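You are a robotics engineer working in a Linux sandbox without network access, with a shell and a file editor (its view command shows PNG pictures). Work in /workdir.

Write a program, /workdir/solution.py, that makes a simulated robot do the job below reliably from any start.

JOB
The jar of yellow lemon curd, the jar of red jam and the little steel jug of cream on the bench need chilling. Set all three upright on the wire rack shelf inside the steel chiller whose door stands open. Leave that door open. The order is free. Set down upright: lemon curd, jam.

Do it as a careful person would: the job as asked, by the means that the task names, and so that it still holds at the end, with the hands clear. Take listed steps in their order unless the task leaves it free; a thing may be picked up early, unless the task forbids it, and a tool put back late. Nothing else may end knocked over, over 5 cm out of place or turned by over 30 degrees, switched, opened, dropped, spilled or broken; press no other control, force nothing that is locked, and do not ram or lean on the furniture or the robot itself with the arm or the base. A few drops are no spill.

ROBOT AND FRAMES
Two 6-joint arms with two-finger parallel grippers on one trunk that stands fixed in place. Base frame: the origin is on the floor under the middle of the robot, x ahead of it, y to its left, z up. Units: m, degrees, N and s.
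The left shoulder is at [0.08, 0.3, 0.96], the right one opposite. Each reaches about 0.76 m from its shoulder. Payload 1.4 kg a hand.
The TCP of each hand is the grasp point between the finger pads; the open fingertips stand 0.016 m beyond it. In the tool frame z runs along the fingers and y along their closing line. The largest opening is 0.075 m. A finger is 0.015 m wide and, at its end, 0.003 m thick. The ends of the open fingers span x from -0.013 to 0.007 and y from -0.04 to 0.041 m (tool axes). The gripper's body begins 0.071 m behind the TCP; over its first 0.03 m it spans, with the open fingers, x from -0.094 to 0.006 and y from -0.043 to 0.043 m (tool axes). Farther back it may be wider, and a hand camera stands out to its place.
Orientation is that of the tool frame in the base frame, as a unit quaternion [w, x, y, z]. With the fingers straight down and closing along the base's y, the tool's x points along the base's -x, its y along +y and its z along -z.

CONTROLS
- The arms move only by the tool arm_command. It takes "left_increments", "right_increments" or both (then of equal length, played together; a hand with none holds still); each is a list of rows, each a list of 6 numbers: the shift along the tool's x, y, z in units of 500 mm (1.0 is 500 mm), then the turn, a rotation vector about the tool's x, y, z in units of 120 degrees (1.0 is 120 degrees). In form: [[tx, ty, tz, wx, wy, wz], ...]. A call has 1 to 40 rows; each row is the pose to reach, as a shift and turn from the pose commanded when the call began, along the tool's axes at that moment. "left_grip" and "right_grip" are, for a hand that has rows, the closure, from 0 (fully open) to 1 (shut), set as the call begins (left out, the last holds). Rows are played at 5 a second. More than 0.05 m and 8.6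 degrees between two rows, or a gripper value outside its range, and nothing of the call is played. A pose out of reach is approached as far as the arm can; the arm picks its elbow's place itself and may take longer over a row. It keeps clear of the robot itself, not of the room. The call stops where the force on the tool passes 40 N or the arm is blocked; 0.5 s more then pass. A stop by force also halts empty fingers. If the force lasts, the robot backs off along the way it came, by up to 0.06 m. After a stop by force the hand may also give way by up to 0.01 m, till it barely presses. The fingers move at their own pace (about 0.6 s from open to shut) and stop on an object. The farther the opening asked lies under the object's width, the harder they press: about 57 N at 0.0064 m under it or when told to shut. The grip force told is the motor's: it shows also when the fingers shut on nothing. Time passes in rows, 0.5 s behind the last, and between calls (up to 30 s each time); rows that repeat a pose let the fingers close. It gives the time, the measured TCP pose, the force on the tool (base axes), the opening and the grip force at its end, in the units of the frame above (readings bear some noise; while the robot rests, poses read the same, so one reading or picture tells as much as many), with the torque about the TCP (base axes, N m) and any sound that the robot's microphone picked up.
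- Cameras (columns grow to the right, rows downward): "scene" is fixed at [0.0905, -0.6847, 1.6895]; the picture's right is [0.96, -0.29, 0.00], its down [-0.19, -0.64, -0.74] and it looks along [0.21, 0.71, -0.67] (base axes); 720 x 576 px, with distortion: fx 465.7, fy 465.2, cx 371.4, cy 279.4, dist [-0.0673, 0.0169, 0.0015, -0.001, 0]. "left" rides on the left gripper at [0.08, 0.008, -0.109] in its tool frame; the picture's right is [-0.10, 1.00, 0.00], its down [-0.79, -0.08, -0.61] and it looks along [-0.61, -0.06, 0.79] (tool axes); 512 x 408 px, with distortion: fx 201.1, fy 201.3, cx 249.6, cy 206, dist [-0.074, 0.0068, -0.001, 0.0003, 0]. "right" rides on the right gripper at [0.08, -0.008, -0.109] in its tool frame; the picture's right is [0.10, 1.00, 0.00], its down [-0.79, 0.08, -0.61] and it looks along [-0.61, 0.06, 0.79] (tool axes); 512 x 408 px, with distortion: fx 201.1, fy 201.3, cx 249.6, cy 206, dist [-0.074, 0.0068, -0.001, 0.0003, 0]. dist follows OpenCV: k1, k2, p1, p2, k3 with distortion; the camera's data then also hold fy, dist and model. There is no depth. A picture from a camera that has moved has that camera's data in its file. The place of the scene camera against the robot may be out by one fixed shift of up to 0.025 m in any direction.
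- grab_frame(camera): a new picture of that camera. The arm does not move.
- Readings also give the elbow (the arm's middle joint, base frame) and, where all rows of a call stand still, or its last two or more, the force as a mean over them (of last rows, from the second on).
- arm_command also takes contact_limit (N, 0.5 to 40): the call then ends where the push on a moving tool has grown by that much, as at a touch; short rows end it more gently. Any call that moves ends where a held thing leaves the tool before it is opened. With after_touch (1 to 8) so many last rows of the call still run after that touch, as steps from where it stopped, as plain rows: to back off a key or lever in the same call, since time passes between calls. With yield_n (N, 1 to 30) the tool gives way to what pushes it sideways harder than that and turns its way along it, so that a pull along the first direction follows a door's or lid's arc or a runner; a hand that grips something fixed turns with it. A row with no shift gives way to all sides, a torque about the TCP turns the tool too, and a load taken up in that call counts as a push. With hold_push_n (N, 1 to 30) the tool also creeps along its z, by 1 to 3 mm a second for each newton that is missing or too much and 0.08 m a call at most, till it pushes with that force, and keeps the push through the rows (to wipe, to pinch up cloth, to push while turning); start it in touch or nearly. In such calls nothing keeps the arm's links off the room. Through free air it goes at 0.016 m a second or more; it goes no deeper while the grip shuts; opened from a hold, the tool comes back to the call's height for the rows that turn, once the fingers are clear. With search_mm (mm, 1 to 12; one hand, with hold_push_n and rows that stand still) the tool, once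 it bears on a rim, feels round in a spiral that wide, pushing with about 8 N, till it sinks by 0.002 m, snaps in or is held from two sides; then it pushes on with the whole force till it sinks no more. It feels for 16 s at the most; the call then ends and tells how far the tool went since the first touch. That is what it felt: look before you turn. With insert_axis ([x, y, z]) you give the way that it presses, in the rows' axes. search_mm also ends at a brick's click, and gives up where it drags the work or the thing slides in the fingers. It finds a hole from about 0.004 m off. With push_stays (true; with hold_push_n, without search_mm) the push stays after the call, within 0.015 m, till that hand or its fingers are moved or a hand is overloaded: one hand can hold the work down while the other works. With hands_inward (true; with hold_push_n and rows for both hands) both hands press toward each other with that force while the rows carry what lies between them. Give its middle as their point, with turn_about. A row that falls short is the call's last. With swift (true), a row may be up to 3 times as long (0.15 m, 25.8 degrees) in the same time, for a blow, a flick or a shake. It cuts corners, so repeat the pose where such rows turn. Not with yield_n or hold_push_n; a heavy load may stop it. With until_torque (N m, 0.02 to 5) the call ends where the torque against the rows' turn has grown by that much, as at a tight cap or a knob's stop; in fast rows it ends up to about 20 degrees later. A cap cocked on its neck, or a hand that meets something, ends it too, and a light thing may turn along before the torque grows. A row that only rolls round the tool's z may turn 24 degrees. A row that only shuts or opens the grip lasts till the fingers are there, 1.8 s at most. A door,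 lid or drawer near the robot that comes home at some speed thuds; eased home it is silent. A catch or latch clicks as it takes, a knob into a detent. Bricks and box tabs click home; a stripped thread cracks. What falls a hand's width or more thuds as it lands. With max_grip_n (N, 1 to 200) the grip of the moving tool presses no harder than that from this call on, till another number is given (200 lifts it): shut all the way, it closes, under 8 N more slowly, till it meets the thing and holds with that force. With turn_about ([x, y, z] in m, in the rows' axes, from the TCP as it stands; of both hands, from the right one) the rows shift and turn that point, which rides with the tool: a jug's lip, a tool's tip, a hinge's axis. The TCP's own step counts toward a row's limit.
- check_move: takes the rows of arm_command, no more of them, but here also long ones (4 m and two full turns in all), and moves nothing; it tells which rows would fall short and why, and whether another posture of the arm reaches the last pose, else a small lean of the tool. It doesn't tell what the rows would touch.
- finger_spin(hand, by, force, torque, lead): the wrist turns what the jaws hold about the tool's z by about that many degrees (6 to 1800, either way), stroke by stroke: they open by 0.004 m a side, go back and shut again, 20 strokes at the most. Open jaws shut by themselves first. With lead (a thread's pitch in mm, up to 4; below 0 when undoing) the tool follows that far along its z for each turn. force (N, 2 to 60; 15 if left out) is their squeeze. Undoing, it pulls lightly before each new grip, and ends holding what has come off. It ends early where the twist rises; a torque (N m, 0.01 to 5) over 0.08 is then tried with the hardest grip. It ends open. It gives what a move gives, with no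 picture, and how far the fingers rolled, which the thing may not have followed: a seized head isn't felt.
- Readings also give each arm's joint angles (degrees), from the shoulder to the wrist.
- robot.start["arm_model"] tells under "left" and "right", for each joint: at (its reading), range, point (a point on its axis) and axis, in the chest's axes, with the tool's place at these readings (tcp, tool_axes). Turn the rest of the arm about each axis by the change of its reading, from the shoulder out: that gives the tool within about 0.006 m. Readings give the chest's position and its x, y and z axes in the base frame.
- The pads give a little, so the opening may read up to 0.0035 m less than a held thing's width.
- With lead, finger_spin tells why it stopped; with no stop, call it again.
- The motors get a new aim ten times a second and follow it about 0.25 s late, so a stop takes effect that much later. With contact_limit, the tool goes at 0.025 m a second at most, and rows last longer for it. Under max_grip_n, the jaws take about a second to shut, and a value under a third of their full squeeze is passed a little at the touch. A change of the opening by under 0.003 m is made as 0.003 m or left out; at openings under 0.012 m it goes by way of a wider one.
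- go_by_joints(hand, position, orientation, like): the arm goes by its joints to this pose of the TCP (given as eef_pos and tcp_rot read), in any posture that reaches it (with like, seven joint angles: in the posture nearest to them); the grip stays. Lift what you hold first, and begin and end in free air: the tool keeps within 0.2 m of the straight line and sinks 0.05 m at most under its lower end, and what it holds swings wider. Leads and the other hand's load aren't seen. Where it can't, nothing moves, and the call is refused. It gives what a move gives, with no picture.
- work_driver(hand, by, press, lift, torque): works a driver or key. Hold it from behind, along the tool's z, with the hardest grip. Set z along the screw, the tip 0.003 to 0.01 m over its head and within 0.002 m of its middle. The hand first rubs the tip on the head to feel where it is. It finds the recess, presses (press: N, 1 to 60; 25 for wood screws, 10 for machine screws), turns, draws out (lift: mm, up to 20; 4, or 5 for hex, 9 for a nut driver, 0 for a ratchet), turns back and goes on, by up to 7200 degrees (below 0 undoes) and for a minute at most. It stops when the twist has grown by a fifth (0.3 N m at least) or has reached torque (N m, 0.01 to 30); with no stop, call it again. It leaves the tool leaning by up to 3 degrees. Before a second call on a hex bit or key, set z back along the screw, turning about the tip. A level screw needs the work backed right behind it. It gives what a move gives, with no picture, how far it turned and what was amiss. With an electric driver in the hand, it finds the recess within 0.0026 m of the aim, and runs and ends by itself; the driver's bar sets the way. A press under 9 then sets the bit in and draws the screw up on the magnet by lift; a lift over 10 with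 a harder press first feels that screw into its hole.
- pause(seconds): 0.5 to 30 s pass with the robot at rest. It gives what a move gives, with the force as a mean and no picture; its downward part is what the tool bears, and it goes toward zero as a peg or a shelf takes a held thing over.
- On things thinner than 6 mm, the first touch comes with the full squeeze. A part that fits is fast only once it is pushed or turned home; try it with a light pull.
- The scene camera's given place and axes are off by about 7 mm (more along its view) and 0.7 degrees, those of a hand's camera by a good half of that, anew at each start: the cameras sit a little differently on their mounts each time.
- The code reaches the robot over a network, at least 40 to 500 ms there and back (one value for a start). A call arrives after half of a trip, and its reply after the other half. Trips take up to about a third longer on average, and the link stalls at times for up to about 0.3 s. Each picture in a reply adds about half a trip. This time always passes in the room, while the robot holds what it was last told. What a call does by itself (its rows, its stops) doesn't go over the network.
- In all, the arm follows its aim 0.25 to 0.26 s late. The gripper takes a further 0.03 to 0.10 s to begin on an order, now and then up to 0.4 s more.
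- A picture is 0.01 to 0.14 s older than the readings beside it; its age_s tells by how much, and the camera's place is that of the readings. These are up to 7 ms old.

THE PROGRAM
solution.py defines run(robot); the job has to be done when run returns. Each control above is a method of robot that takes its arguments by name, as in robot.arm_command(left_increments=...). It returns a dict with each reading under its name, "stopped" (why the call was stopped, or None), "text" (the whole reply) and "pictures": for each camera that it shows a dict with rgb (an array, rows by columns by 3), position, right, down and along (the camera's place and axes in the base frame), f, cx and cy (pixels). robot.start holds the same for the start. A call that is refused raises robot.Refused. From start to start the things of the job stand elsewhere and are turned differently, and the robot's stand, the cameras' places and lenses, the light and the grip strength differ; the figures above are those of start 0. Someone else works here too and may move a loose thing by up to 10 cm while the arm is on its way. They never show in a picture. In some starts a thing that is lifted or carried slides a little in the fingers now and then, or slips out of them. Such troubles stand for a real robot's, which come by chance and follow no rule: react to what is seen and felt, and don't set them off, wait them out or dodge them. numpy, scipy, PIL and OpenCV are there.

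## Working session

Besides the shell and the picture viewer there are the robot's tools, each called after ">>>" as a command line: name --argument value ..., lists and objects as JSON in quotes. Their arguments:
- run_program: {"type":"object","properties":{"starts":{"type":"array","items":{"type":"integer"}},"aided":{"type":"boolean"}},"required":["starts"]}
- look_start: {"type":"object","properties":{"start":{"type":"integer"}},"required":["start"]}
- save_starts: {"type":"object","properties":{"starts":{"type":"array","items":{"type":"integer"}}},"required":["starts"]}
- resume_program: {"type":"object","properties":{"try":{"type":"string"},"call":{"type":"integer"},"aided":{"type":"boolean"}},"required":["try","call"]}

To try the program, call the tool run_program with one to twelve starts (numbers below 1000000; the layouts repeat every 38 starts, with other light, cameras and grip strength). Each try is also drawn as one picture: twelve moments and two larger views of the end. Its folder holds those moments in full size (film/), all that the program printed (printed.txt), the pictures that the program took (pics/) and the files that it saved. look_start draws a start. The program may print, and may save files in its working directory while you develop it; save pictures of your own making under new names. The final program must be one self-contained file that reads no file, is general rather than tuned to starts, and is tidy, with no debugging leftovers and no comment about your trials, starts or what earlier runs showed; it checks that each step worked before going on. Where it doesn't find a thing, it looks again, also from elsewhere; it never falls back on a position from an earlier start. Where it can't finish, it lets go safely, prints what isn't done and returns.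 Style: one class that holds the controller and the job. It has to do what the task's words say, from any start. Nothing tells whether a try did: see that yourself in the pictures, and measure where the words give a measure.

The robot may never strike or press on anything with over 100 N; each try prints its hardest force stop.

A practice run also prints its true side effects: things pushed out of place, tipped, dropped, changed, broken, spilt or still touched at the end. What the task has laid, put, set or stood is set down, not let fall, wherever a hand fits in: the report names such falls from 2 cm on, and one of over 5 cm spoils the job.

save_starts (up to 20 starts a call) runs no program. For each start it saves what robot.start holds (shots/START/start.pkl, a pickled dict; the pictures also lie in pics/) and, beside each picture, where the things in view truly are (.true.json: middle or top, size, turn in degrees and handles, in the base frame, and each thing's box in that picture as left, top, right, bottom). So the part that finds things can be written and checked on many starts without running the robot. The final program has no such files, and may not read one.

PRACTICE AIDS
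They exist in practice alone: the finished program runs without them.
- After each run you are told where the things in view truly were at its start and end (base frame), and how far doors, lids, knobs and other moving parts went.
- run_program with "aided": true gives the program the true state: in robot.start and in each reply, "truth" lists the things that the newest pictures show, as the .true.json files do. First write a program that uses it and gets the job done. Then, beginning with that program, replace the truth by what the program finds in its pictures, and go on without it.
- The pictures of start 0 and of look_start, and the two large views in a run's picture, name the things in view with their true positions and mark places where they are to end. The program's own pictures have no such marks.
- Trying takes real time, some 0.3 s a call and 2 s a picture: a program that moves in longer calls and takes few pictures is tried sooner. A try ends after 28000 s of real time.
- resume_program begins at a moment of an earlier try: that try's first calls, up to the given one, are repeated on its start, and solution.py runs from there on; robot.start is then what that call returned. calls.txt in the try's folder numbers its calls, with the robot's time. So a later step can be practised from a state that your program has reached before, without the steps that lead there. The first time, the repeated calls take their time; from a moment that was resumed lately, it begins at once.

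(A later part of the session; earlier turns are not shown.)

>>> run_program --starts '[1037,1038,1039,1040,1041,1042,1043,1044,1045,1046,1047,1048]'

```text
start 1037: the program ran to its end; ended at 272 s after 221 calls; force stops 0; side effects: none; picture: runs/075_start1037/film.png
truly, at the start (base frame, m): little milk jug middle [0.509, 0.092, 0.93], turned -90.0 degrees; lemon curd jar middle [0.542, 0.329, 0.957], turned -2.0 degrees; strawberry jam jar middle [0.503, -0.011, 0.957], turned -139.0 degrees; small dough roll tray middle [0.5, -0.192, 0.906], turned -90.0 degrees; left dough roll middle [0.5, -0.142, 0.92], turned 90.0 degrees; blast chiller door middle [0.296, 0.569, 1.105], turned to 90.0 degrees (shut 0.0, open 100.0); spare lids drawer middle [0.624, 0.33, 0.711], slid to 0.0 (shut 0.0, open 0.42); dough prover door middle [0.598, -0.251, 1.106], turned to 0.0 degrees (shut 0.0, open 100.0); water jug middle [0.536, -0.597, 0.965], turned -130.0 degrees; prover water dish middle [0.69, -0.34, 0.968], turned 90.0 degrees; bulk cupboard left door middle [0.478, -0.208, 0.501], turned to 0.0 degrees (shut 0.0, open 100.0)
truly, at the end (base frame, m): little milk jug middle [0.659, 0.209, 1.09], turned -49.0 degrees; lemon curd jar middle [0.652, 0.339, 1.117], turned -8.0 degrees; strawberry jam jar middle [0.66, 0.467, 1.117], turned -136.0 degrees; blast chiller door middle [0.296, 0.569, 1.105], turned to 90.0 degrees (shut 0.0, open 100.0); right dough roll middle [0.5, -0.242, 0.92], turned 90.0 degrees; small dough roll tray middle [0.5, -0.192, 0.906], turned -90.0 degrees; left dough roll middle [0.5, -0.142, 0.92], turned 90.0 degrees; dough prover door middle [0.598, -0.251, 1.106], turned to 0.0 degrees (shut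 0.0, open 100.0); blast chiller switch middle [0.575, 0.17, 1.346], turned to 0.0 degrees (shut 0.0, open 24.0)
truly, parts that move: blast chiller door turns from 0 (shut) to 100 (open) degrees: 90 at the start, 90 to 90 on the way, 90 at the end; spare lids drawer slides from 0 (shut) to 420 (open) mm: 0 at the start, 0 to 0 on the way, 0 at the end; dough prover door turns from 0 (shut) to 100 (open) degrees: 0 at the start, 0 to 0 on the way, 0 at the end; bulk cupboard left door turns from 0 (shut) to 100 (open) degrees: 0 at the start, 0 to 0 on the way, 0 at the end; blast chiller switch turns from 0 (shut) to 24 (open) degrees: 0 at the start, 0 to 0 on the way, 0 at the end; mint leaves drawer slides from 0 (shut) to 115 (open) mm: 0 at the start, 0 to 0 on the way, 0 at the end

start 1038: the program ran to its end; ended at 355 s after 306 calls; force stops 0; side effects: none; picture: runs/075_start1038/film.png
truly, at the start (base frame, m): little milk jug middle [0.521, 0.29, 0.93], turned 96.0 degrees; blast chiller shelf top [0.75, 0.44, 1.06], turned 90.0 degrees; lemon curd jar middle [0.538, 0.41, 0.957], turned -18.0 degrees; strawberry jam jar middle [0.526, 0.123, 0.957], turned 114.0 degrees; right dough roll middle [0.5, -0.133, 0.92], turned 90.0 degrees; small dough roll tray middle [0.5, -0.083, 0.906], turned -90.0 degrees; water jug middle [0.536, -0.497, 0.965], turned -130.0 degrees; left dough roll middle [0.5, -0.033, 0.92], turned 90.0 degrees; blast chiller door middle [0.296, 0.669, 1.105], turned to 90.0 degrees (shut 0.0, open 100.0); prover water dish middle [0.69, -0.24, 0.968], turned 90.0 degrees; dough prover door middle [0.598, -0.151, 1.106], turned to 0.0 degrees (shut 0.0, open 100.0); nutmeg pot middle [0.582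, -0.372, 0.567], turned -86.0 degrees; bulk cupboard left door middle [0.478, -0.108, 0.501], turned to 0.0 degrees (shut 0.0, open 100.0)
truly, at the end (base frame, m): little milk jug middle [0.651, 0.318, 1.09], turned 164.0 degrees; lemon curd jar middle [0.652, 0.442, 1.117], turned -24.0 degrees; strawberry jam jar middle [0.651, 0.567, 1.117], turned 111.0 degrees; right dough roll middle [0.5, -0.133, 0.92], turned 90.0 degrees; small dough roll tray middle [0.5, -0.083, 0.906], turned -90.0 degrees; dough prover door middle [0.598, -0.151, 1.106], turned to 0.0 degrees (shut 0.0, open 100.0); blast chiller door middle [0.296, 0.669, 1.105], turned to 90.0 degrees (shut 0.0, open 100.0); left dough roll middle [0.5, -0.033, 0.92], turned 90.0 degrees; water jug middle [0.536, -0.497, 0.965], turned -130.0 degrees; blast chiller switch middle [0.575, 0.27, 1.346], turned to 0.0 degrees (shut 0.0, open 24.0)
truly, parts that move: blast chiller door turns from 0 (shut) to 100 (open) degrees: 90 at the start, 90 to 90 on the way, 90 at the end; dough prover door turns from 0 (shut) to 100 (open) degrees: 0 at the start, 0 to 0 on the way, 0 at the end; bulk cupboard left door turns from 0 (shut) to 100 (open) degrees: 0 at the start, 0 to 0 on the way, 0 at the end; blast chiller switch turns from 0 (shut) to 24 (open) degrees: 0 at the start, 0 to 0 on the way, 0 at the end; spare lids drawer slides from 0 (shut) to 420 (open) mm: 0 at the start, 0 to 0 on the way, 0 at the end; mint leaves drawer slides from 0 (shut) to 115 (open) mm: 0 at the start, 0 to 0 on the way, 0 at the end
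Trouble: the jam is no longer where it was.
Trouble: the jug is no longer where it was.

start 1039: the program ran to its end; ended at 513 s after 394 calls; force stops 0; side effects: none; picture: runs/075_start1039/film.png
truly, at the start (base frame, m): little milk jug middle [0.363, 0.048, 0.93], turned 37.0 degrees; lemon curd jar middle [0.36, 0.211, 0.957], turned -30.0 degrees; strawberry jam jar middle [0.489, -0.101, 0.957], turned 54.0 degrees; blast chiller door middle [0.146, 0.419, 1.105], turned to 90.0 degrees (shut 0.0, open 100.0); right dough roll middle [0.35, -0.302, 0.92], turned 90.0 degrees; dough prover door middle [0.448, -0.401, 1.106], turned to 0.0 degrees (shut 0.0, open 100.0); small dough roll tray middle [0.35, -0.252, 0.906], turned -90.0 degrees; left dough roll middle [0.35, -0.202, 0.92], turned 90.0 degrees; prover water dish middle [0.54, -0.49, 0.968], turned 90.0 degrees; water jug middle [0.386, -0.747, 0.965], turned -130.0 degrees; spare lids drawer middle [0.474, 0.18, 0.711], slid to 0.0 (shut 0.0, open 0.42); dough prover switch middle [0.455, -0.56, 1.346], turned to 0.0 degrees (shut 0.0, open 24.0); blast chiller switch middle [0.425, 0.02, 1.346], turned to 0.0 degrees (shut 0.0, open 24.0)
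truly, at the end (base frame, m): little milk jug middle [0.509, 0.066, 1.09], turned 1.0 degrees; lemon curd jar middle [0.511, 0.313, 1.117], turned 4.0 degrees; strawberry jam jar middle [0.511, 0.185, 1.117], turned 51.0 degrees; blast chiller door middle [0.146, 0.421, 1.105], turned to 90.5 degrees (shut 0.0, open 100.0); right dough roll middle [0.35, -0.302, 0.92], turned 90.0 degrees; left dough roll middle [0.35, -0.202, 0.92], turned 90.0 degrees; small dough roll tray middle [0.35, -0.252, 0.906], turned -90.0 degrees; dough prover door middle [0.448, -0.401, 1.106], turned to 0.0 degrees (shut 0.0, open 100.0); blast chiller switch middle [0.425, 0.02, 1.346], turned to 0.0 degrees (shut 0.0, open 24.0); prover water dish middle [0.54, -0.49, 0.968], turned 90.0 degrees; mint leaves drawer middle [0.078, 0.389, 1.462], slid to 0.0 (shut 0.0, open 0.115)
truly, parts that move: blast chiller door turns from 0 (shut) to 100 (open) degrees: 90 at the start, 90 to 90.5 on the way, 90.5 at the end; dough prover door turns from 0 (shut) to 100 (open) degrees: 0 at the start, 0 to 0 on the way, 0 at the end; spare lids drawer slides from 0 (shut) to 420 (open) mm: 0 at the start, 0 to 0 on the way, 0 at the end; dough prover switch turns from 0 (shut) to 24 (open) degrees: 0 at the start, 0 to 0 on the way, 0 at the end; blast chiller switch turns from 0 (shut) to 24 (open) degrees: 0 at the start, 0 to 0 on the way, 0 at the end; mint leaves drawer slides from 0 (shut) to 115 (open) mm: 0 at the start, 0 to 0 on the way, 0 at the end; silver pearls drawer slides from 0 (shut) to 115 (open) mm: 0 at the start, 0 to 0 on the way, 0 at the end; choc hearts drawer slides from 0 (shut) to 115 (open) mm: 0 at the start, 0 to 0 on the way, 0 at the end

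start 1040: the program ran to its end; ended at 276 s after 243 calls; force stops 0; side effects: none; picture: runs/075_start1040/film.png
truly, at the start (base frame, m): little milk jug middle [0.536, -0.025, 0.93], turned -86.0 degrees; lemon curd jar middle [0.521, 0.218, 0.957], turned 109.0 degrees; strawberry jam jar middle [0.512, -0.13, 0.957], turned -25.0 degrees; small dough roll tray middle [0.5, -0.299, 0.906], turned -90.0 degrees; right dough roll middle [0.5, -0.349, 0.92], turned 90.0 degrees; left dough roll middle [0.5, -0.249, 0.92], turned 90.0 degrees; blast chiller door middle [0.296, 0.569, 1.105], turned to 90.0 degrees (shut 0.0, open 100.0); spare lids drawer middle [0.624, 0.33, 0.711], slid to 0.0 (shut 0.0, open 0.42); dough prover door middle [0.598, -0.251, 1.106], turned to 0.0 degrees (shut 0.0, open 100.0); water jug middle [0.536, -0.597, 0.965], turned -130.0 degrees; prover water dish middle [0.69, -0.34, 0.968], turned 90.0 degrees; bulk cupboard left door middle [0.478, -0.208, 0.501], turned to 0.0 degrees (shut 0.0, open 100.0)
truly, at the end (base frame, m): little milk jug middle [0.664, 0.204, 1.09], turned -57.0 degrees; lemon curd jar middle [0.659, 0.342, 1.117], turned 110.0 degrees; strawberry jam jar middle [0.648, 0.469, 1.117], turned -22.0 degrees; blast chiller door middle [0.296, 0.569, 1.105], turned to 90.0 degrees (shut 0.0, open 100.0); left dough roll middle [0.5, -0.249, 0.92], turned 90.0 degrees; small dough roll tray middle [0.5, -0.299, 0.906], turned -90.0 degrees; right dough roll middle [0.5, -0.349, 0.92], turned 90.0 degrees; dough prover door middle [0.598, -0.251, 1.106], turned to 0.0 degrees (shut 0.0, open 100.0); blast chiller switch middle [0.575, 0.17, 1.346], turned to 0.0 degrees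 (shut 0.0, open 24.0)
truly, parts that move: blast chiller door turns from 0 (shut) to 100 (open) degrees: 90 at the start, 90 to 90 on the way, 90 at the end; spare lids drawer slides from 0 (shut) to 420 (open) mm: 0 at the start, 0 to 0 on the way, 0 at the end; dough prover door turns from 0 (shut) to 100 (open) degrees: 0 at the start, 0 to 0 on the way, 0 at the end; bulk cupboard left door turns from 0 (shut) to 100 (open) degrees: 0 at the start, 0 to 0 on the way, 0 at the end; blast chiller switch turns from 0 (shut) to 24 (open) degrees: 0 at the start, 0 to 0 on the way, 0 at the end; dough prover switch turns from 0 (shut) to 24 (open) degrees: 0 at the start, 0 to 0 on the way, 0 at the end; mint leaves drawer slides from 0 (shut) to 115 (open) mm: 0 at the start, 0 to 0 on the way, 0 at the end
Trouble: the lemon curd is no longer where it was.

start 1041: the program ran to its end; ended at 339 s after 279 calls; force stops 0; side effects: none; picture: runs/075_start1041/film.png
truly, at the start (base frame, m): little milk jug middle [0.435, -0.19, 0.93], turned 153.0 degrees; blast chiller shelf top [0.7, 0.19, 1.06], turned 90.0 degrees; lemon curd jar middle [0.483, -0.057, 0.957], turned -131.0 degrees; strawberry jam jar middle [0.445, -0.345, 0.957], turned 1.0 degrees; left dough roll middle [0.45, -0.445, 0.92], turned 90.0 degrees; small dough roll tray middle [0.45, -0.495, 0.906], turned -90.0 degrees; blast chiller door middle [0.246, 0.419, 1.105], turned to 90.0 degrees (shut 0.0, open 100.0); right dough roll middle [0.45, -0.545, 0.92], turned 90.0 degrees; spare lids drawer middle [0.574, 0.18, 0.711], slid to 0.0 (shut 0.0, open 0.42); dough prover door middle [0.548, -0.401, 1.106], turned to 0.0 degrees (shut 0.0, open 100.0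); prover water dish middle [0.64, -0.49, 0.968], turned 90.0 degrees; bulk cupboard left door middle [0.428, -0.358, 0.501], turned to 0.0 degrees (shut 0.0, open 100.0)
truly, at the end (base frame, m): little milk jug middle [0.593, 0.193, 1.09], turned 153.0 degrees; lemon curd jar middle [0.609, 0.316, 1.117], turned -136.0 degrees; strawberry jam jar middle [0.602, 0.065, 1.117], turned 12.0 degrees; blast chiller door middle [0.246, 0.419, 1.105], turned to 90.0 degrees (shut 0.0, open 100.0); left dough roll middle [0.45, -0.445, 0.92], turned 90.0 degrees; dough prover door middle [0.548, -0.401, 1.106], turned to 0.0 degrees (shut 0.0, open 100.0); small dough roll tray middle [0.45, -0.495, 0.906], turned -90.0 degrees; right dough roll middle [0.45, -0.545, 0.92], turned 90.0 degrees; mint leaves drawer middle [0.178, 0.389, 1.462], slid to 0.0 (shut 0.0, open 0.115); prover water dish middle [0.64, -0.49, 0.968], turned 90.0 degrees
truly, parts that move: blast chiller door turns from 0 (shut) to 100 (open) degrees: 90 at the start, 90 to 90 on the way, 90 at the end; spare lids drawer slides from 0 (shut) to 420 (open) mm: 0 at the start, 0 to 0 on the way, 0 at the end; dough prover door turns from 0 (shut) to 100 (open) degrees: 0 at the start, 0 to 0 on the way, 0 at the end; bulk cupboard left door turns from 0 (shut) to 100 (open) degrees: 0 at the start, 0 to 0 on the way, 0 at the end; mint leaves drawer slides from 0 (shut) to 115 (open) mm: 0 at the start, 0 to 0 on the way, 0 at the end; blast chiller switch turns from 0 (shut) to 24 (open) degrees: 0 at the start, 0 to 0 on the way, 0 at the end; silver pearls drawer slides from 0 (shut) to 115 (open) mm: 0 at the start, 0 to 0 on the way, 0 at the end; cake dowels drawer slides from 0 (shut) to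 115 (open) mm: 0 at the start, 0 to 0 on the way, 0 at the end
Trouble: the jam slipped out of the fingers.

start 1042: the program ran to its end; ended at 276 s after 246 calls; force stops 0; side effects: none; picture: runs/075_start1042/film.png
truly, at the start (base frame, m): little milk jug middle [0.508, 0.285, 0.93], turned -78.0 degrees; blast chiller shelf top [0.75, 0.44, 1.06], turned 90.0 degrees; lemon curd jar middle [0.515, 0.483, 0.957], turned 148.0 degrees; strawberry jam jar middle [0.514, 0.182, 0.957], turned 3.0 degrees; water jug middle [0.536, -0.497, 0.965], turned -130.0 degrees; right dough roll middle [0.5, -0.039, 0.92], turned 90.0 degrees; left dough roll middle [0.5, 0.061, 0.92], turned 90.0 degrees; prover water dish middle [0.69, -0.24, 0.968], turned 90.0 degrees; small dough roll tray middle [0.5, 0.011, 0.906], turned -90.0 degrees; dough prover door middle [0.598, -0.151, 1.106], turned to 0.0 degrees (shut 0.0, open 100.0); spare lids drawer middle [0.624, 0.43, 0.711], slid to 0.0 (shut 0.0, open 0.42); bulk cupboard left door middle [0.478, -0.108, 0.501], turned to 0.0 degrees (shut 0.0, open 100.0)
truly, at the end (base frame, m): little milk jug middle [0.665, 0.435, 1.09], turned -36.0 degrees; blast chiller shelf top [0.75, 0.44, 1.06], turned 90.0 degrees; lemon curd jar middle [0.648, 0.568, 1.117], turned 154.0 degrees; strawberry jam jar middle [0.648, 0.319, 1.117], turned 3.0 degrees; left dough roll middle [0.5, 0.061, 0.92], turned 90.0 degrees; dough prover door middle [0.598, -0.151, 1.106], turned to 0.0 degrees (shut 0.0, open 100.0); right dough roll middle [0.5, -0.039, 0.92], turned 90.0 degrees; blast chiller door middle [0.296, 0.669, 1.105], turned to 90.0 degrees (shut 0.0, open 100.0); water jug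 middle [0.536, -0.497, 0.965], turned -130.0 degrees; small dough roll tray middle [0.5, 0.011, 0.906], turned -90.0 degrees; blast chiller switch middle [0.575, 0.27, 1.346], turned to 0.0 degrees (shut 0.0, open 24.0)
truly, parts that move: dough prover door turns from 0 (shut) to 100 (open) degrees: 0 at the start, 0 to 0 on the way, 0 at the end; spare lids drawer slides from 0 (shut) to 420 (open) mm: 0 at the start, 0 to 0 on the way, 0 at the end; bulk cupboard left door turns from 0 (shut) to 100 (open) degrees: 0 at the start, 0 to 0 on the way, 0 at the end; blast chiller switch turns from 0 (shut) to 24 (open) degrees: 0 at the start, 0 to 0 on the way, 0 at the end; dough prover switch turns from 0 (shut) to 24 (open) degrees: 0 at the start, 0 to 0 on the way, 0 at the end; blast chiller door turns from 0 (shut) to 100 (open) degrees: 90 at the start, 90 to 90 on the way, 90 at the end; mint leaves drawer slides from 0 (shut) to 115 (open) mm: 0 at the start, 0 to 0 on the way, 0 at the end
Trouble: the lemon curd slipped out of the fingers.

start 1043: the program ran to its end; ended at 362 s after 283 calls; force stops 0; side effects: none; picture: runs/075_start1043/film.png
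truly, at the start (base frame, m): little milk jug middle [0.442, 0.082, 0.93], turned -17.0 degrees; blast chiller shelf top [0.65, 0.44, 1.06], turned 90.0 degrees; lemon curd jar middle [0.441, 0.194, 0.957], turned -146.0 degrees; strawberry jam jar middle [0.449, -0.035, 0.957], turned -126.0 degrees; right dough roll middle [0.4, -0.281, 0.92], turned 90.0 degrees; small dough roll tray middle [0.4, -0.231, 0.906], turned -90.0 degrees; water jug middle [0.436, -0.497, 0.965], turned -130.0 degrees; left dough roll middle [0.4, -0.181, 0.92], turned 90.0 degrees; spare lids drawer middle [0.524, 0.43, 0.711], slid to 0.0 (shut 0.0, open 0.42); prover water dish middle [0.59, -0.24, 0.968], turned 90.0 degrees; dough prover door middle [0.498, -0.151, 1.106], turned to 0.0 degrees (shut 0.0, open 100.0); bulk cupboard right door middle [0.378, -0.552, 0.501], turned to 0.0 degrees (shut 0.0, open 100.0); blast chiller door middle [0.196, 0.669, 1.105], turned to 90.0 degrees (shut 0.0, open 100.0)
truly, at the end (base frame, m): little milk jug middle [0.561, 0.436, 1.09], turned -23.0 degrees; blast chiller shelf top [0.65, 0.44, 1.06], turned 90.0 degrees; lemon curd jar middle [0.558, 0.316, 1.117], turned -153.0 degrees; strawberry jam jar middle [0.556, 0.569, 1.117], turned -132.0 degrees; right dough roll middle [0.4, -0.281, 0.92], turned 90.0 degrees; left dough roll middle [0.4, -0.181, 0.92], turned 90.0 degrees; small dough roll tray middle [0.4, -0.231, 0.906], turned -90.0 degrees; dough prover door middle [0.498, -0.151, 1.106], turned to 0.0 degrees (shut 0.0, open 100.0); water jug middle [0.436, -0.497, 0.965], turned -130.0 degrees; blast chiller switch middle [0.475, 0.27, 1.346], turned to 0.0 degrees (shut 0.0, open 24.0); prover water dish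 middle [0.59, -0.24, 0.968], turned 90.0 degrees; dough prover switch middle [0.505, -0.31, 1.346], turned to 0.0 degrees (shut 0.0, open 24.0); blast chiller door middle [0.196, 0.669, 1.105], turned to 90.0 degrees (shut 0.0, open 100.0)
truly, parts that move: spare lids drawer slides from 0 (shut) to 420 (open) mm: 0 at the start, 0 to 0 on the way, 0 at the end; dough prover door turns from 0 (shut) to 100 (open) degrees: 0 at the start, 0 to 0 on the way, 0 at the end; bulk cupboard right door turns from 0 (shut) to 100 (open) degrees: 0 at the start, 0 to 0 on the way, 0 at the end; blast chiller door turns from 0 (shut) to 100 (open) degrees: 90 at the start, 90 to 90 on the way, 90 at the end; blast chiller switch turns from 0 (shut) to 24 (open) degrees: 0 at the start, 0 to 0 on the way, 0 at the end; dough prover switch turns from 0 (shut) to 24 (open) degrees: 0 at the start, 0 to 0 on the way, 0 at the end; mint leaves drawer slides from 0 (shut) to 115 (open) mm: 0 at the start, 0 to 0 on the way, 0 at the end
Trouble: the jam slipped out of the fingers.
Trouble: the jam is no longer where it was.

start 1044: the program ran to its end; ended at 262 s after 208 calls; force stops 0; side effects: none; picture: runs/075_start1044/film.png
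truly, at the start (base frame, m): little milk jug middle [0.456, 0.166, 0.93], turned -61.0 degrees; lemon curd jar middle [0.474, 0.289, 0.957], turned -31.0 degrees; strawberry jam jar middle [0.433, 0.057, 0.957], turned 175.0 degrees; right dough roll middle [0.45, -0.18, 0.92], turned 90.0 degrees; small dough roll tray middle [0.45, -0.13, 0.906], turned -90.0 degrees; left dough roll middle [0.45, -0.08, 0.92], turned 90.0 degrees; blast chiller door middle [0.246, 0.519, 1.105], turned to 90.0 degrees (shut 0.0, open 100.0); spare lids drawer middle [0.574, 0.28, 0.711], slid to 0.0 (shut 0.0, open 0.42); dough prover door middle [0.548, -0.301, 1.106], turned to 0.0 degrees (shut 0.0, open 100.0); prover water dish middle [0.64, -0.39, 0.968], turned 90.0 degrees; water jug middle [0.486, -0.647, 0.965], turned -130.0 degrees; bulk cupboard left door middle [0.428, -0.258, 0.501], turned to 0.0 degrees (shut 0.0, open 100.0)
truly, at the end (base frame, m): little milk jug middle [0.612, 0.284, 1.09], turned -26.0 degrees; lemon curd jar middle [0.605, 0.416, 1.117], turned -27.0 degrees; strawberry jam jar middle [0.602, 0.164, 1.117], turned 175.0 degrees; blast chiller door middle [0.246, 0.519, 1.105], turned to 90.0 degrees (shut 0.0, open 100.0); right dough roll middle [0.45, -0.18, 0.92], turned 90.0 degrees; small dough roll tray middle [0.45, -0.13, 0.906], turned -90.0 degrees; dough prover door middle [0.548, -0.301, 1.106], turned to 0.0 degrees (shut 0.0, open 100.0); left dough roll middle [0.45, -0.08, 0.92], turned 90.0 degrees; blast chiller switch middle [0.525, 0.12, 1.346], turned to 0.0 degrees (shut 0.0, open 24.0); prover water dish middle [0.64, -0.39, 0.968], turned 90.0 degrees; mint leaves drawer middle [0.178, 0.489, 1.462], slid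 to 0.0 (shut 0.0, open 0.115)
truly, parts that move: blast chiller door turns from 0 (shut) to 100 (open) degrees: 90 at the start, 90 to 90 on the way, 90 at the end; spare lids drawer slides from 0 (shut) to 420 (open) mm: 0 at the start, 0 to 0 on the way, 0 at the end; dough prover door turns from 0 (shut) to 100 (open) degrees: 0 at the start, 0 to 0 on the way, 0 at the end; bulk cupboard left door turns from 0 (shut) to 100 (open) degrees: 0 at the start, 0 to 0 on the way, 0 at the end; blast chiller switch turns from 0 (shut) to 24 (open) degrees: 0 at the start, 0 to 0 on the way, 0 at the end; mint leaves drawer slides from 0 (shut) to 115 (open) mm: 0 at the start, 0 to 0 on the way, 0 at the end

start 1045: the program ran to its end; ended at 315 s after 214 calls; force stops 0; side effects: none; picture: runs/075_start1045/film.png
truly, at the start (base frame, m): little milk jug middle [0.491, 0.218, 0.93], turned 99.0 degrees; blast chiller shelf top [0.75, 0.34, 1.06], turned 90.0 degrees; lemon curd jar middle [0.501, 0.367, 0.957], turned 147.0 degrees; strawberry jam jar middle [0.495, 0.074, 0.957], turned 92.0 degrees; right dough roll middle [0.5, -0.161, 0.92], turned 90.0 degrees; small dough roll tray middle [0.5, -0.111, 0.906], turned -90.0 degrees; left dough roll middle [0.5, -0.061, 0.92], turned 90.0 degrees; dough prover door middle [0.598, -0.251, 1.106], turned to 0.0 degrees (shut 0.0, open 100.0); prover water dish middle [0.69, -0.34, 0.968], turned 90.0 degrees; water jug middle [0.536, -0.597, 0.965], turned -130.0 degrees; blast chiller door middle [0.296, 0.569, 1.105], turned to 90.0 degrees (shut 0.0, open 100.0); spare lids drawer middle [0.624, 0.33, 0.711], slid to 0.0 (shut 0.0, open 0.42); bulk cupboard left door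 middle [0.478, -0.208, 0.501], turned to 0.0 degrees (shut 0.0, open 100.0)
truly, at the end (base frame, m): little milk jug middle [0.645, 0.344, 1.09], turned 152.0 degrees; blast chiller shelf top [0.75, 0.34, 1.06], turned 90.0 degrees; lemon curd jar middle [0.659, 0.464, 1.117], turned 149.0 degrees; strawberry jam jar middle [0.653, 0.21, 1.117], turned 91.0 degrees; blast chiller door middle [0.296, 0.569, 1.105], turned to 90.0 degrees (shut 0.0, open 100.0); right dough roll middle [0.5, -0.161, 0.92], turned 90.0 degrees; small dough roll tray middle [0.5, -0.111, 0.906], turned -90.0 degrees; dough prover door middle [0.598, -0.251, 1.106], turned to 0.0 degrees (shut 0.0, open 100.0); left dough roll middle [0.5, -0.061, 0.92], turned 90.0 degrees; blast chiller switch middle [0.575, 0.17, 1.346], turned to 0.0 degrees (shut 0.0, open 24.0)
truly, parts that move: dough prover door turns from 0 (shut) to 100 (open) degrees: 0 at the start, 0 to 0 on the way, 0 at the end; blast chiller door turns from 0 (shut) to 100 (open) degrees: 90 at the start, 90 to 90 on the way, 90 at the end; spare lids drawer slides from 0 (shut) to 420 (open) mm: 0 at the start, 0 to 0 on the way, 0 at the end; bulk cupboard left door turns from 0 (shut) to 100 (open) degrees: 0 at the start, 0 to 0 on the way, 0 at the end; blast chiller switch turns from 0 (shut) to 24 (open) degrees: 0 at the start, 0 to 0 on the way, 0 at the end; mint leaves drawer slides from 0 (shut) to 115 (open) mm: 0 at the start, 0 to 0 on the way, 0 at the end

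start 1046: the program ran to its end; ended at 367 s after 242 calls; force stops 0; side effects: none; picture: runs/075_start1046/film.png
truly, at the start (base frame, m): little milk jug middle [0.466, -0.146, 0.93], turned 169.0 degrees; blast chiller shelf top [0.7, 0.19, 1.06], turned 90.0 degrees; lemon curd jar middle [0.475, 0.037, 0.957], turned 109.0 degrees; strawberry jam jar middle [0.497, -0.267, 0.957], turned -36.0 degrees; left dough roll middle [0.45, -0.399, 0.92], turned 90.0 degrees; small dough roll tray middle [0.45, -0.449, 0.906], turned -90.0 degrees; right dough roll middle [0.45, -0.499, 0.92], turned 90.0 degrees; blast chiller door middle [0.246, 0.419, 1.105], turned to 90.0 degrees (shut 0.0, open 100.0); spare lids drawer middle [0.574, 0.18, 0.711], slid to 0.0 (shut 0.0, open 0.42); dough prover door middle [0.548, -0.401, 1.106], turned to 0.0 degrees (shut 0.0, open 100.0); prover water dish middle [0.64, -0.49, 0.968], turned 90.0 degrees; bulk cupboard left door middle [0.428, -0.358, 0.501], turned to 0.0 degrees (shut 0.0, open 100.0)
truly, at the end (base frame, m): little milk jug middle [0.596, 0.315, 1.09], turned 178.0 degrees; lemon curd jar middle [0.602, 0.19, 1.117], turned 97.0 degrees; strawberry jam jar middle [0.608, 0.064, 1.117], turned -27.0 degrees; blast chiller door middle [0.246, 0.419, 1.105], turned to 90.0 degrees (shut 0.0, open 100.0); left dough roll middle [0.45, -0.399, 0.92], turned 90.0 degrees; small dough roll tray middle [0.45, -0.449, 0.906], turned -90.0 degrees; dough prover door middle [0.548, -0.401, 1.106], turned to 0.0 degrees (shut 0.0, open 100.0); right dough roll middle [0.45, -0.499, 0.92], turned 90.0 degrees; mint leaves drawer middle [0.178, 0.389, 1.462], slid to 0.0 (shut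 0.0, open 0.115)
truly, parts that move: blast chiller door turns from 0 (shut) to 100 (open) degrees: 90 at the start, 90 to 90 on the way, 90 at the end; spare lids drawer slides from 0 (shut) to 420 (open) mm: 0 at the start, 0 to 0 on the way, 0 at the end; dough prover door turns from 0 (shut) to 100 (open) degrees: 0 at the start, 0 to 0 on the way, 0 at the end; bulk cupboard left door turns from 0 (shut) to 100 (open) degrees: 0 at the start, 0 to 0 on the way, 0 at the end; mint leaves drawer slides from 0 (shut) to 115 (open) mm: 0 at the start, 0 to 0 on the way, 0 at the end; blast chiller switch turns from 0 (shut) to 24 (open) degrees: 0 at the start, 0 to 0 on the way, 0 at the end; dough prover switch turns from 0 (shut) to 24 (open) degrees: 0 at the start, 0 to 0 on the way, 0 at the end

start 1047: the program ran to its end; ended at 327 s after 274 calls; force stops 0; side effects: none; picture: runs/075_start1047/film.png
truly, at the start (base frame, m): little milk jug middle [0.197, 0.512, 0.93], turned 61.0 degrees; lemon curd jar middle [0.024, 0.684, 0.957], turned -154.0 degrees; strawberry jam jar middle [0.312, 0.462, 0.957], turned -112.0 degrees; blast chiller switch middle [0.216, 0.598, 1.346], turned to 0.0 degrees (shut 0.0, open 24.0); left dough roll middle [0.366, 0.344, 0.92], turned 135.0 degrees; spare lids drawer middle [0.137, 0.746, 0.711], slid to 0.0 (shut 0.0, open 0.42); blast chiller door middle [-0.264, 0.682, 1.105], turned to 90.0 degrees (shut 0.0, open 100.0); small dough roll tray middle [0.402, 0.309, 0.906], turned -45.0 degrees; right dough roll middle [0.437, 0.273, 0.92], turned 135.0 degrees
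truly, at the end (base frame, m): little milk jug middle [0.161, 0.783, 1.09], turned 37.0 degrees; blast chiller shelf top [0.219, 0.841, 1.06], turned 135.0 degrees; lemon curd jar middle [0.061, 0.866, 1.117], turned -164.0 degrees; strawberry jam jar middle [0.249, 0.686, 1.117], turned -120.0 degrees; left dough roll middle [0.366, 0.344, 0.92], turned 135.0 degrees; blast chiller switch middle [0.216, 0.598, 1.346], turned to 0.0 degrees (shut 0.0, open 24.0); small dough roll tray middle [0.402, 0.309, 0.906], turned -45.0 degrees; right dough roll middle [0.437, 0.273, 0.92], turned 135.0 degrees; dough prover door middle [0.53, 0.316, 1.106], turned to -0.0 degrees (shut 0.0, open 100.0)
truly, parts that move: blast chiller switch turns from 0 (shut) to 24 (open) degrees: 0 at the start, 0 to 0 on the way, 0 at the end; spare lids drawer slides from 0 (shut) to 420 (open) mm: 0 at the start, 0 to 0 on the way, 0 at the end; blast chiller door turns from 0 (shut) to 100 (open) degrees: 90 at the start, 90 to 90 on the way, 90 at the end; dough prover door turns from 0 (shut) to 100 (open) degrees: -0 at the start, -0 to -0 on the way, -0 at the end; mint leaves drawer slides from 0 (shut) to 115 (open) mm: 0 at the start, 0 to 0 on the way, 0 at the end

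start 1048: the program ran to its end; ended at 296 s after 238 calls; force stops 0; side effects: none; picture: runs/075_start1048/film.png
truly, at the start (base frame, m): little milk jug middle [0.482, -0.134, 0.93], turned -144.0 degrees; lemon curd jar middle [0.443, 0.002, 0.957], turned 35.0 degrees; strawberry jam jar middle [0.465, -0.248, 0.957], turned 140.0 degrees; left dough roll middle [0.45, -0.388, 0.92], turned 90.0 degrees; small dough roll tray middle [0.45, -0.438, 0.906], turned -90.0 degrees; right dough roll middle [0.45, -0.488, 0.92], turned 90.0 degrees; blast chiller door middle [0.246, 0.419, 1.105], turned to 90.0 degrees (shut 0.0, open 100.0); spare lids drawer middle [0.574, 0.18, 0.711], slid to 0.0 (shut 0.0, open 0.42); dough prover door middle [0.548, -0.401, 1.106], turned to 0.0 degrees (shut 0.0, open 100.0); prover water dish middle [0.64, -0.49, 0.968], turned 90.0 degrees; bulk cupboard left door middle [0.428, -0.358, 0.501], turned to 0.0 degrees (shut 0.0, open 100.0)
truly, at the end (base frame, m): little milk jug middle [0.6, 0.062, 1.09], turned -152.0 degrees; lemon curd jar middle [0.601, 0.191, 1.117], turned 20.0 degrees; strawberry jam jar middle [0.607, 0.318, 1.117], turned 172.0 degrees; blast chiller door middle [0.246, 0.419, 1.105], turned to 90.0 degrees (shut 0.0, open 100.0); left dough roll middle [0.45, -0.388, 0.92], turned 90.0 degrees; small dough roll tray middle [0.45, -0.438, 0.906], turned -90.0 degrees; dough prover door middle [0.548, -0.401, 1.106], turned to 0.0 degrees (shut 0.0, open 100.0); right dough roll middle [0.45, -0.488, 0.92], turned 90.0 degrees; sugar mint leaf middle [0.221, 0.404, 1.453], turned -5.0 degrees; sugar mint leaf middle [0.174, 0.409, 1.453], turned -3.0 degrees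; mint leaves drawer middle [0.178, 0.389, 1.462], slid to 0.0 (shut 0.0, open 0.115); sugar mint leaf middle [0.14, 0.408, 1.453], turned 3.0 degrees; blast chiller switch middle [0.525, 0.02, 1.346], turned to 0.0 degrees (shut 0.0, open 24.0)
truly, parts that move: blast chiller door turns from 0 (shut) to 100 (open) degrees: 90 at the start, 90 to 90 on the way, 90 at the end; spare lids drawer slides from 0 (shut) to 420 (open) mm: 0 at the start, 0 to 0 on the way, 0 at the end; dough prover door turns from 0 (shut) to 100 (open) degrees: 0 at the start, 0 to 0 on the way, 0 at the end; bulk cupboard left door turns from 0 (shut) to 100 (open) degrees: 0 at the start, 0 to 0 on the way, 0 at the end; mint leaves drawer slides from 0 (shut) to 115 (open) mm: 0 at the start, 0 to 0 on the way, 0 at the end; blast chiller switch turns from 0 (shut) to 24 (open) degrees: 0 at the start, 0 to 0 on the way, 0 at the end; silver pearls drawer slides from 0 (shut) to 115 (open) mm: 0 at the start, 0 to 0 on the way, 0 at the end
```

View /workdir/runs/075_start1039/film.png

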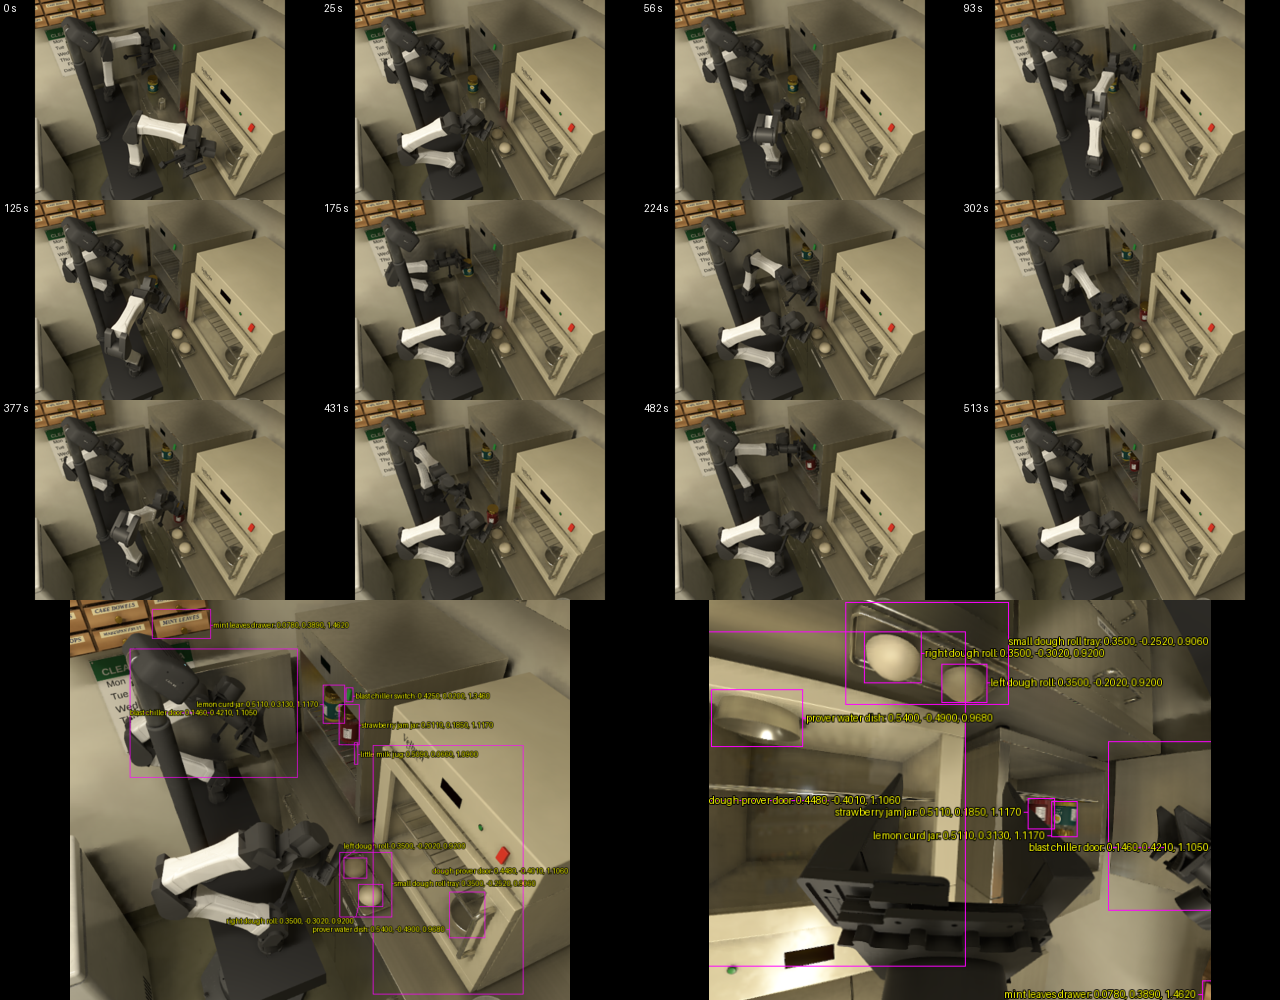

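View /workdir/runs/075_start1043/film.png

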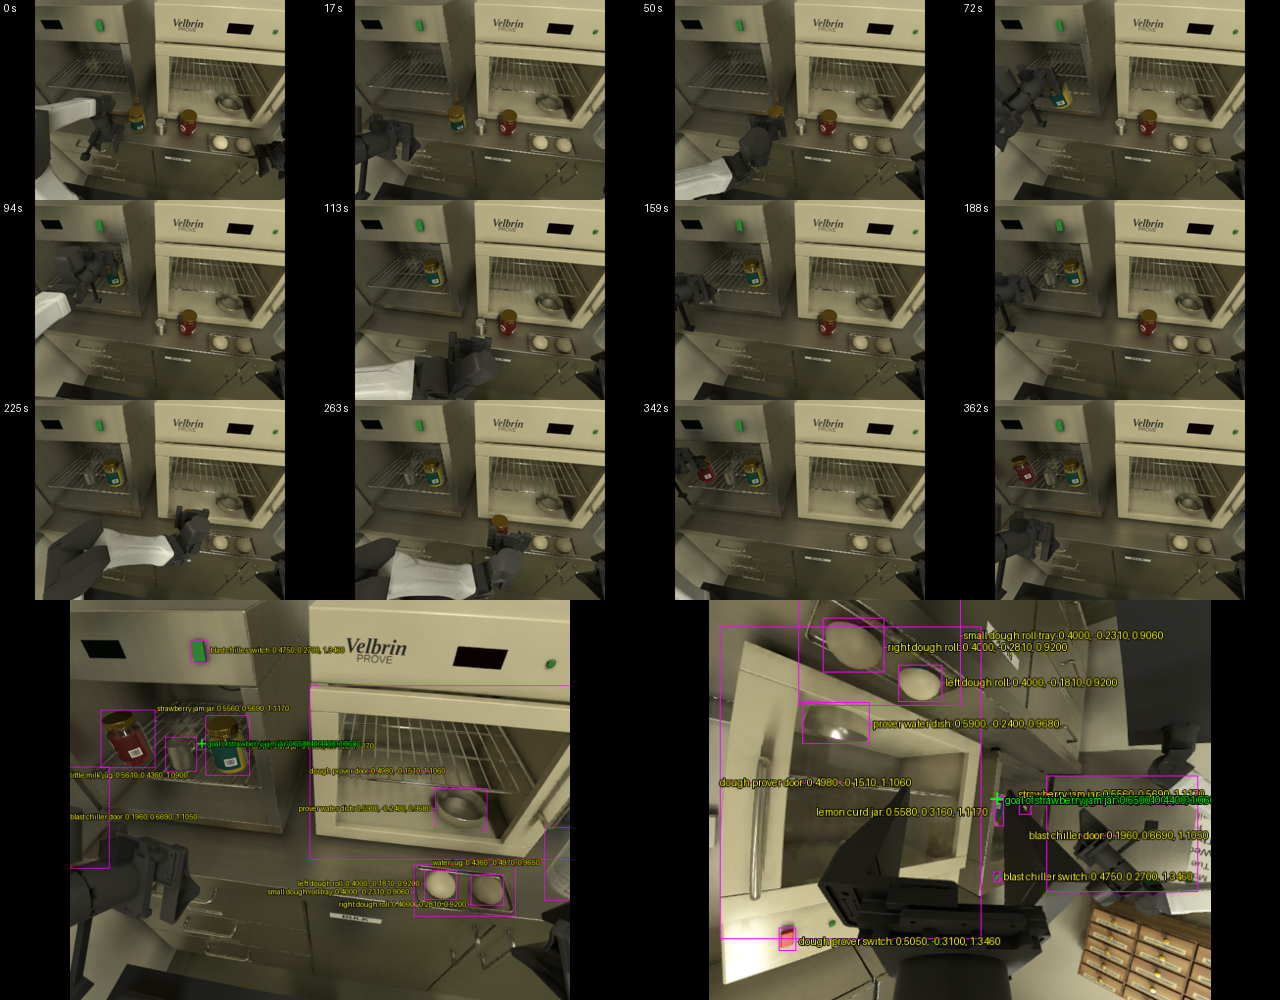

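```bash
cd /workdir && for s in 1037 1038 1039 1040 1041 1042 1043 1044 1045 1046 1047 1048; do echo "== $s"; cat runs/075_start$s/printed.txt; done; ls runs/075_start1039 runs/075_start1039/film
```

```text
== 1037
== 1038
Trouble: the jam is no longer where it was.
Trouble: the jug is no longer where it was.
== 1039
== 1040
Trouble: the lemon curd is no longer where it was.
== 1041
Trouble: the jam slipped out of the fingers.
== 1042
Trouble: the lemon curd slipped out of the fingers.
== 1043
Trouble: the jam slipped out of the fingers.
Trouble: the jam is no longer where it was.
== 1044
== 1045
== 1046
== 1047
== 1048
runs/075_start1039:
calls.txt
film
film.png
pics
printed.txt
solution.py

runs/075_start1039/film:
00_0s.png
01_25s.png
02_56s.png
03_93s.png
04_125s.png
05_175s.png
06_224s.png
07_302s.png
08_377s.png
09_431s.png
10_482s.png
11_513s.png
```

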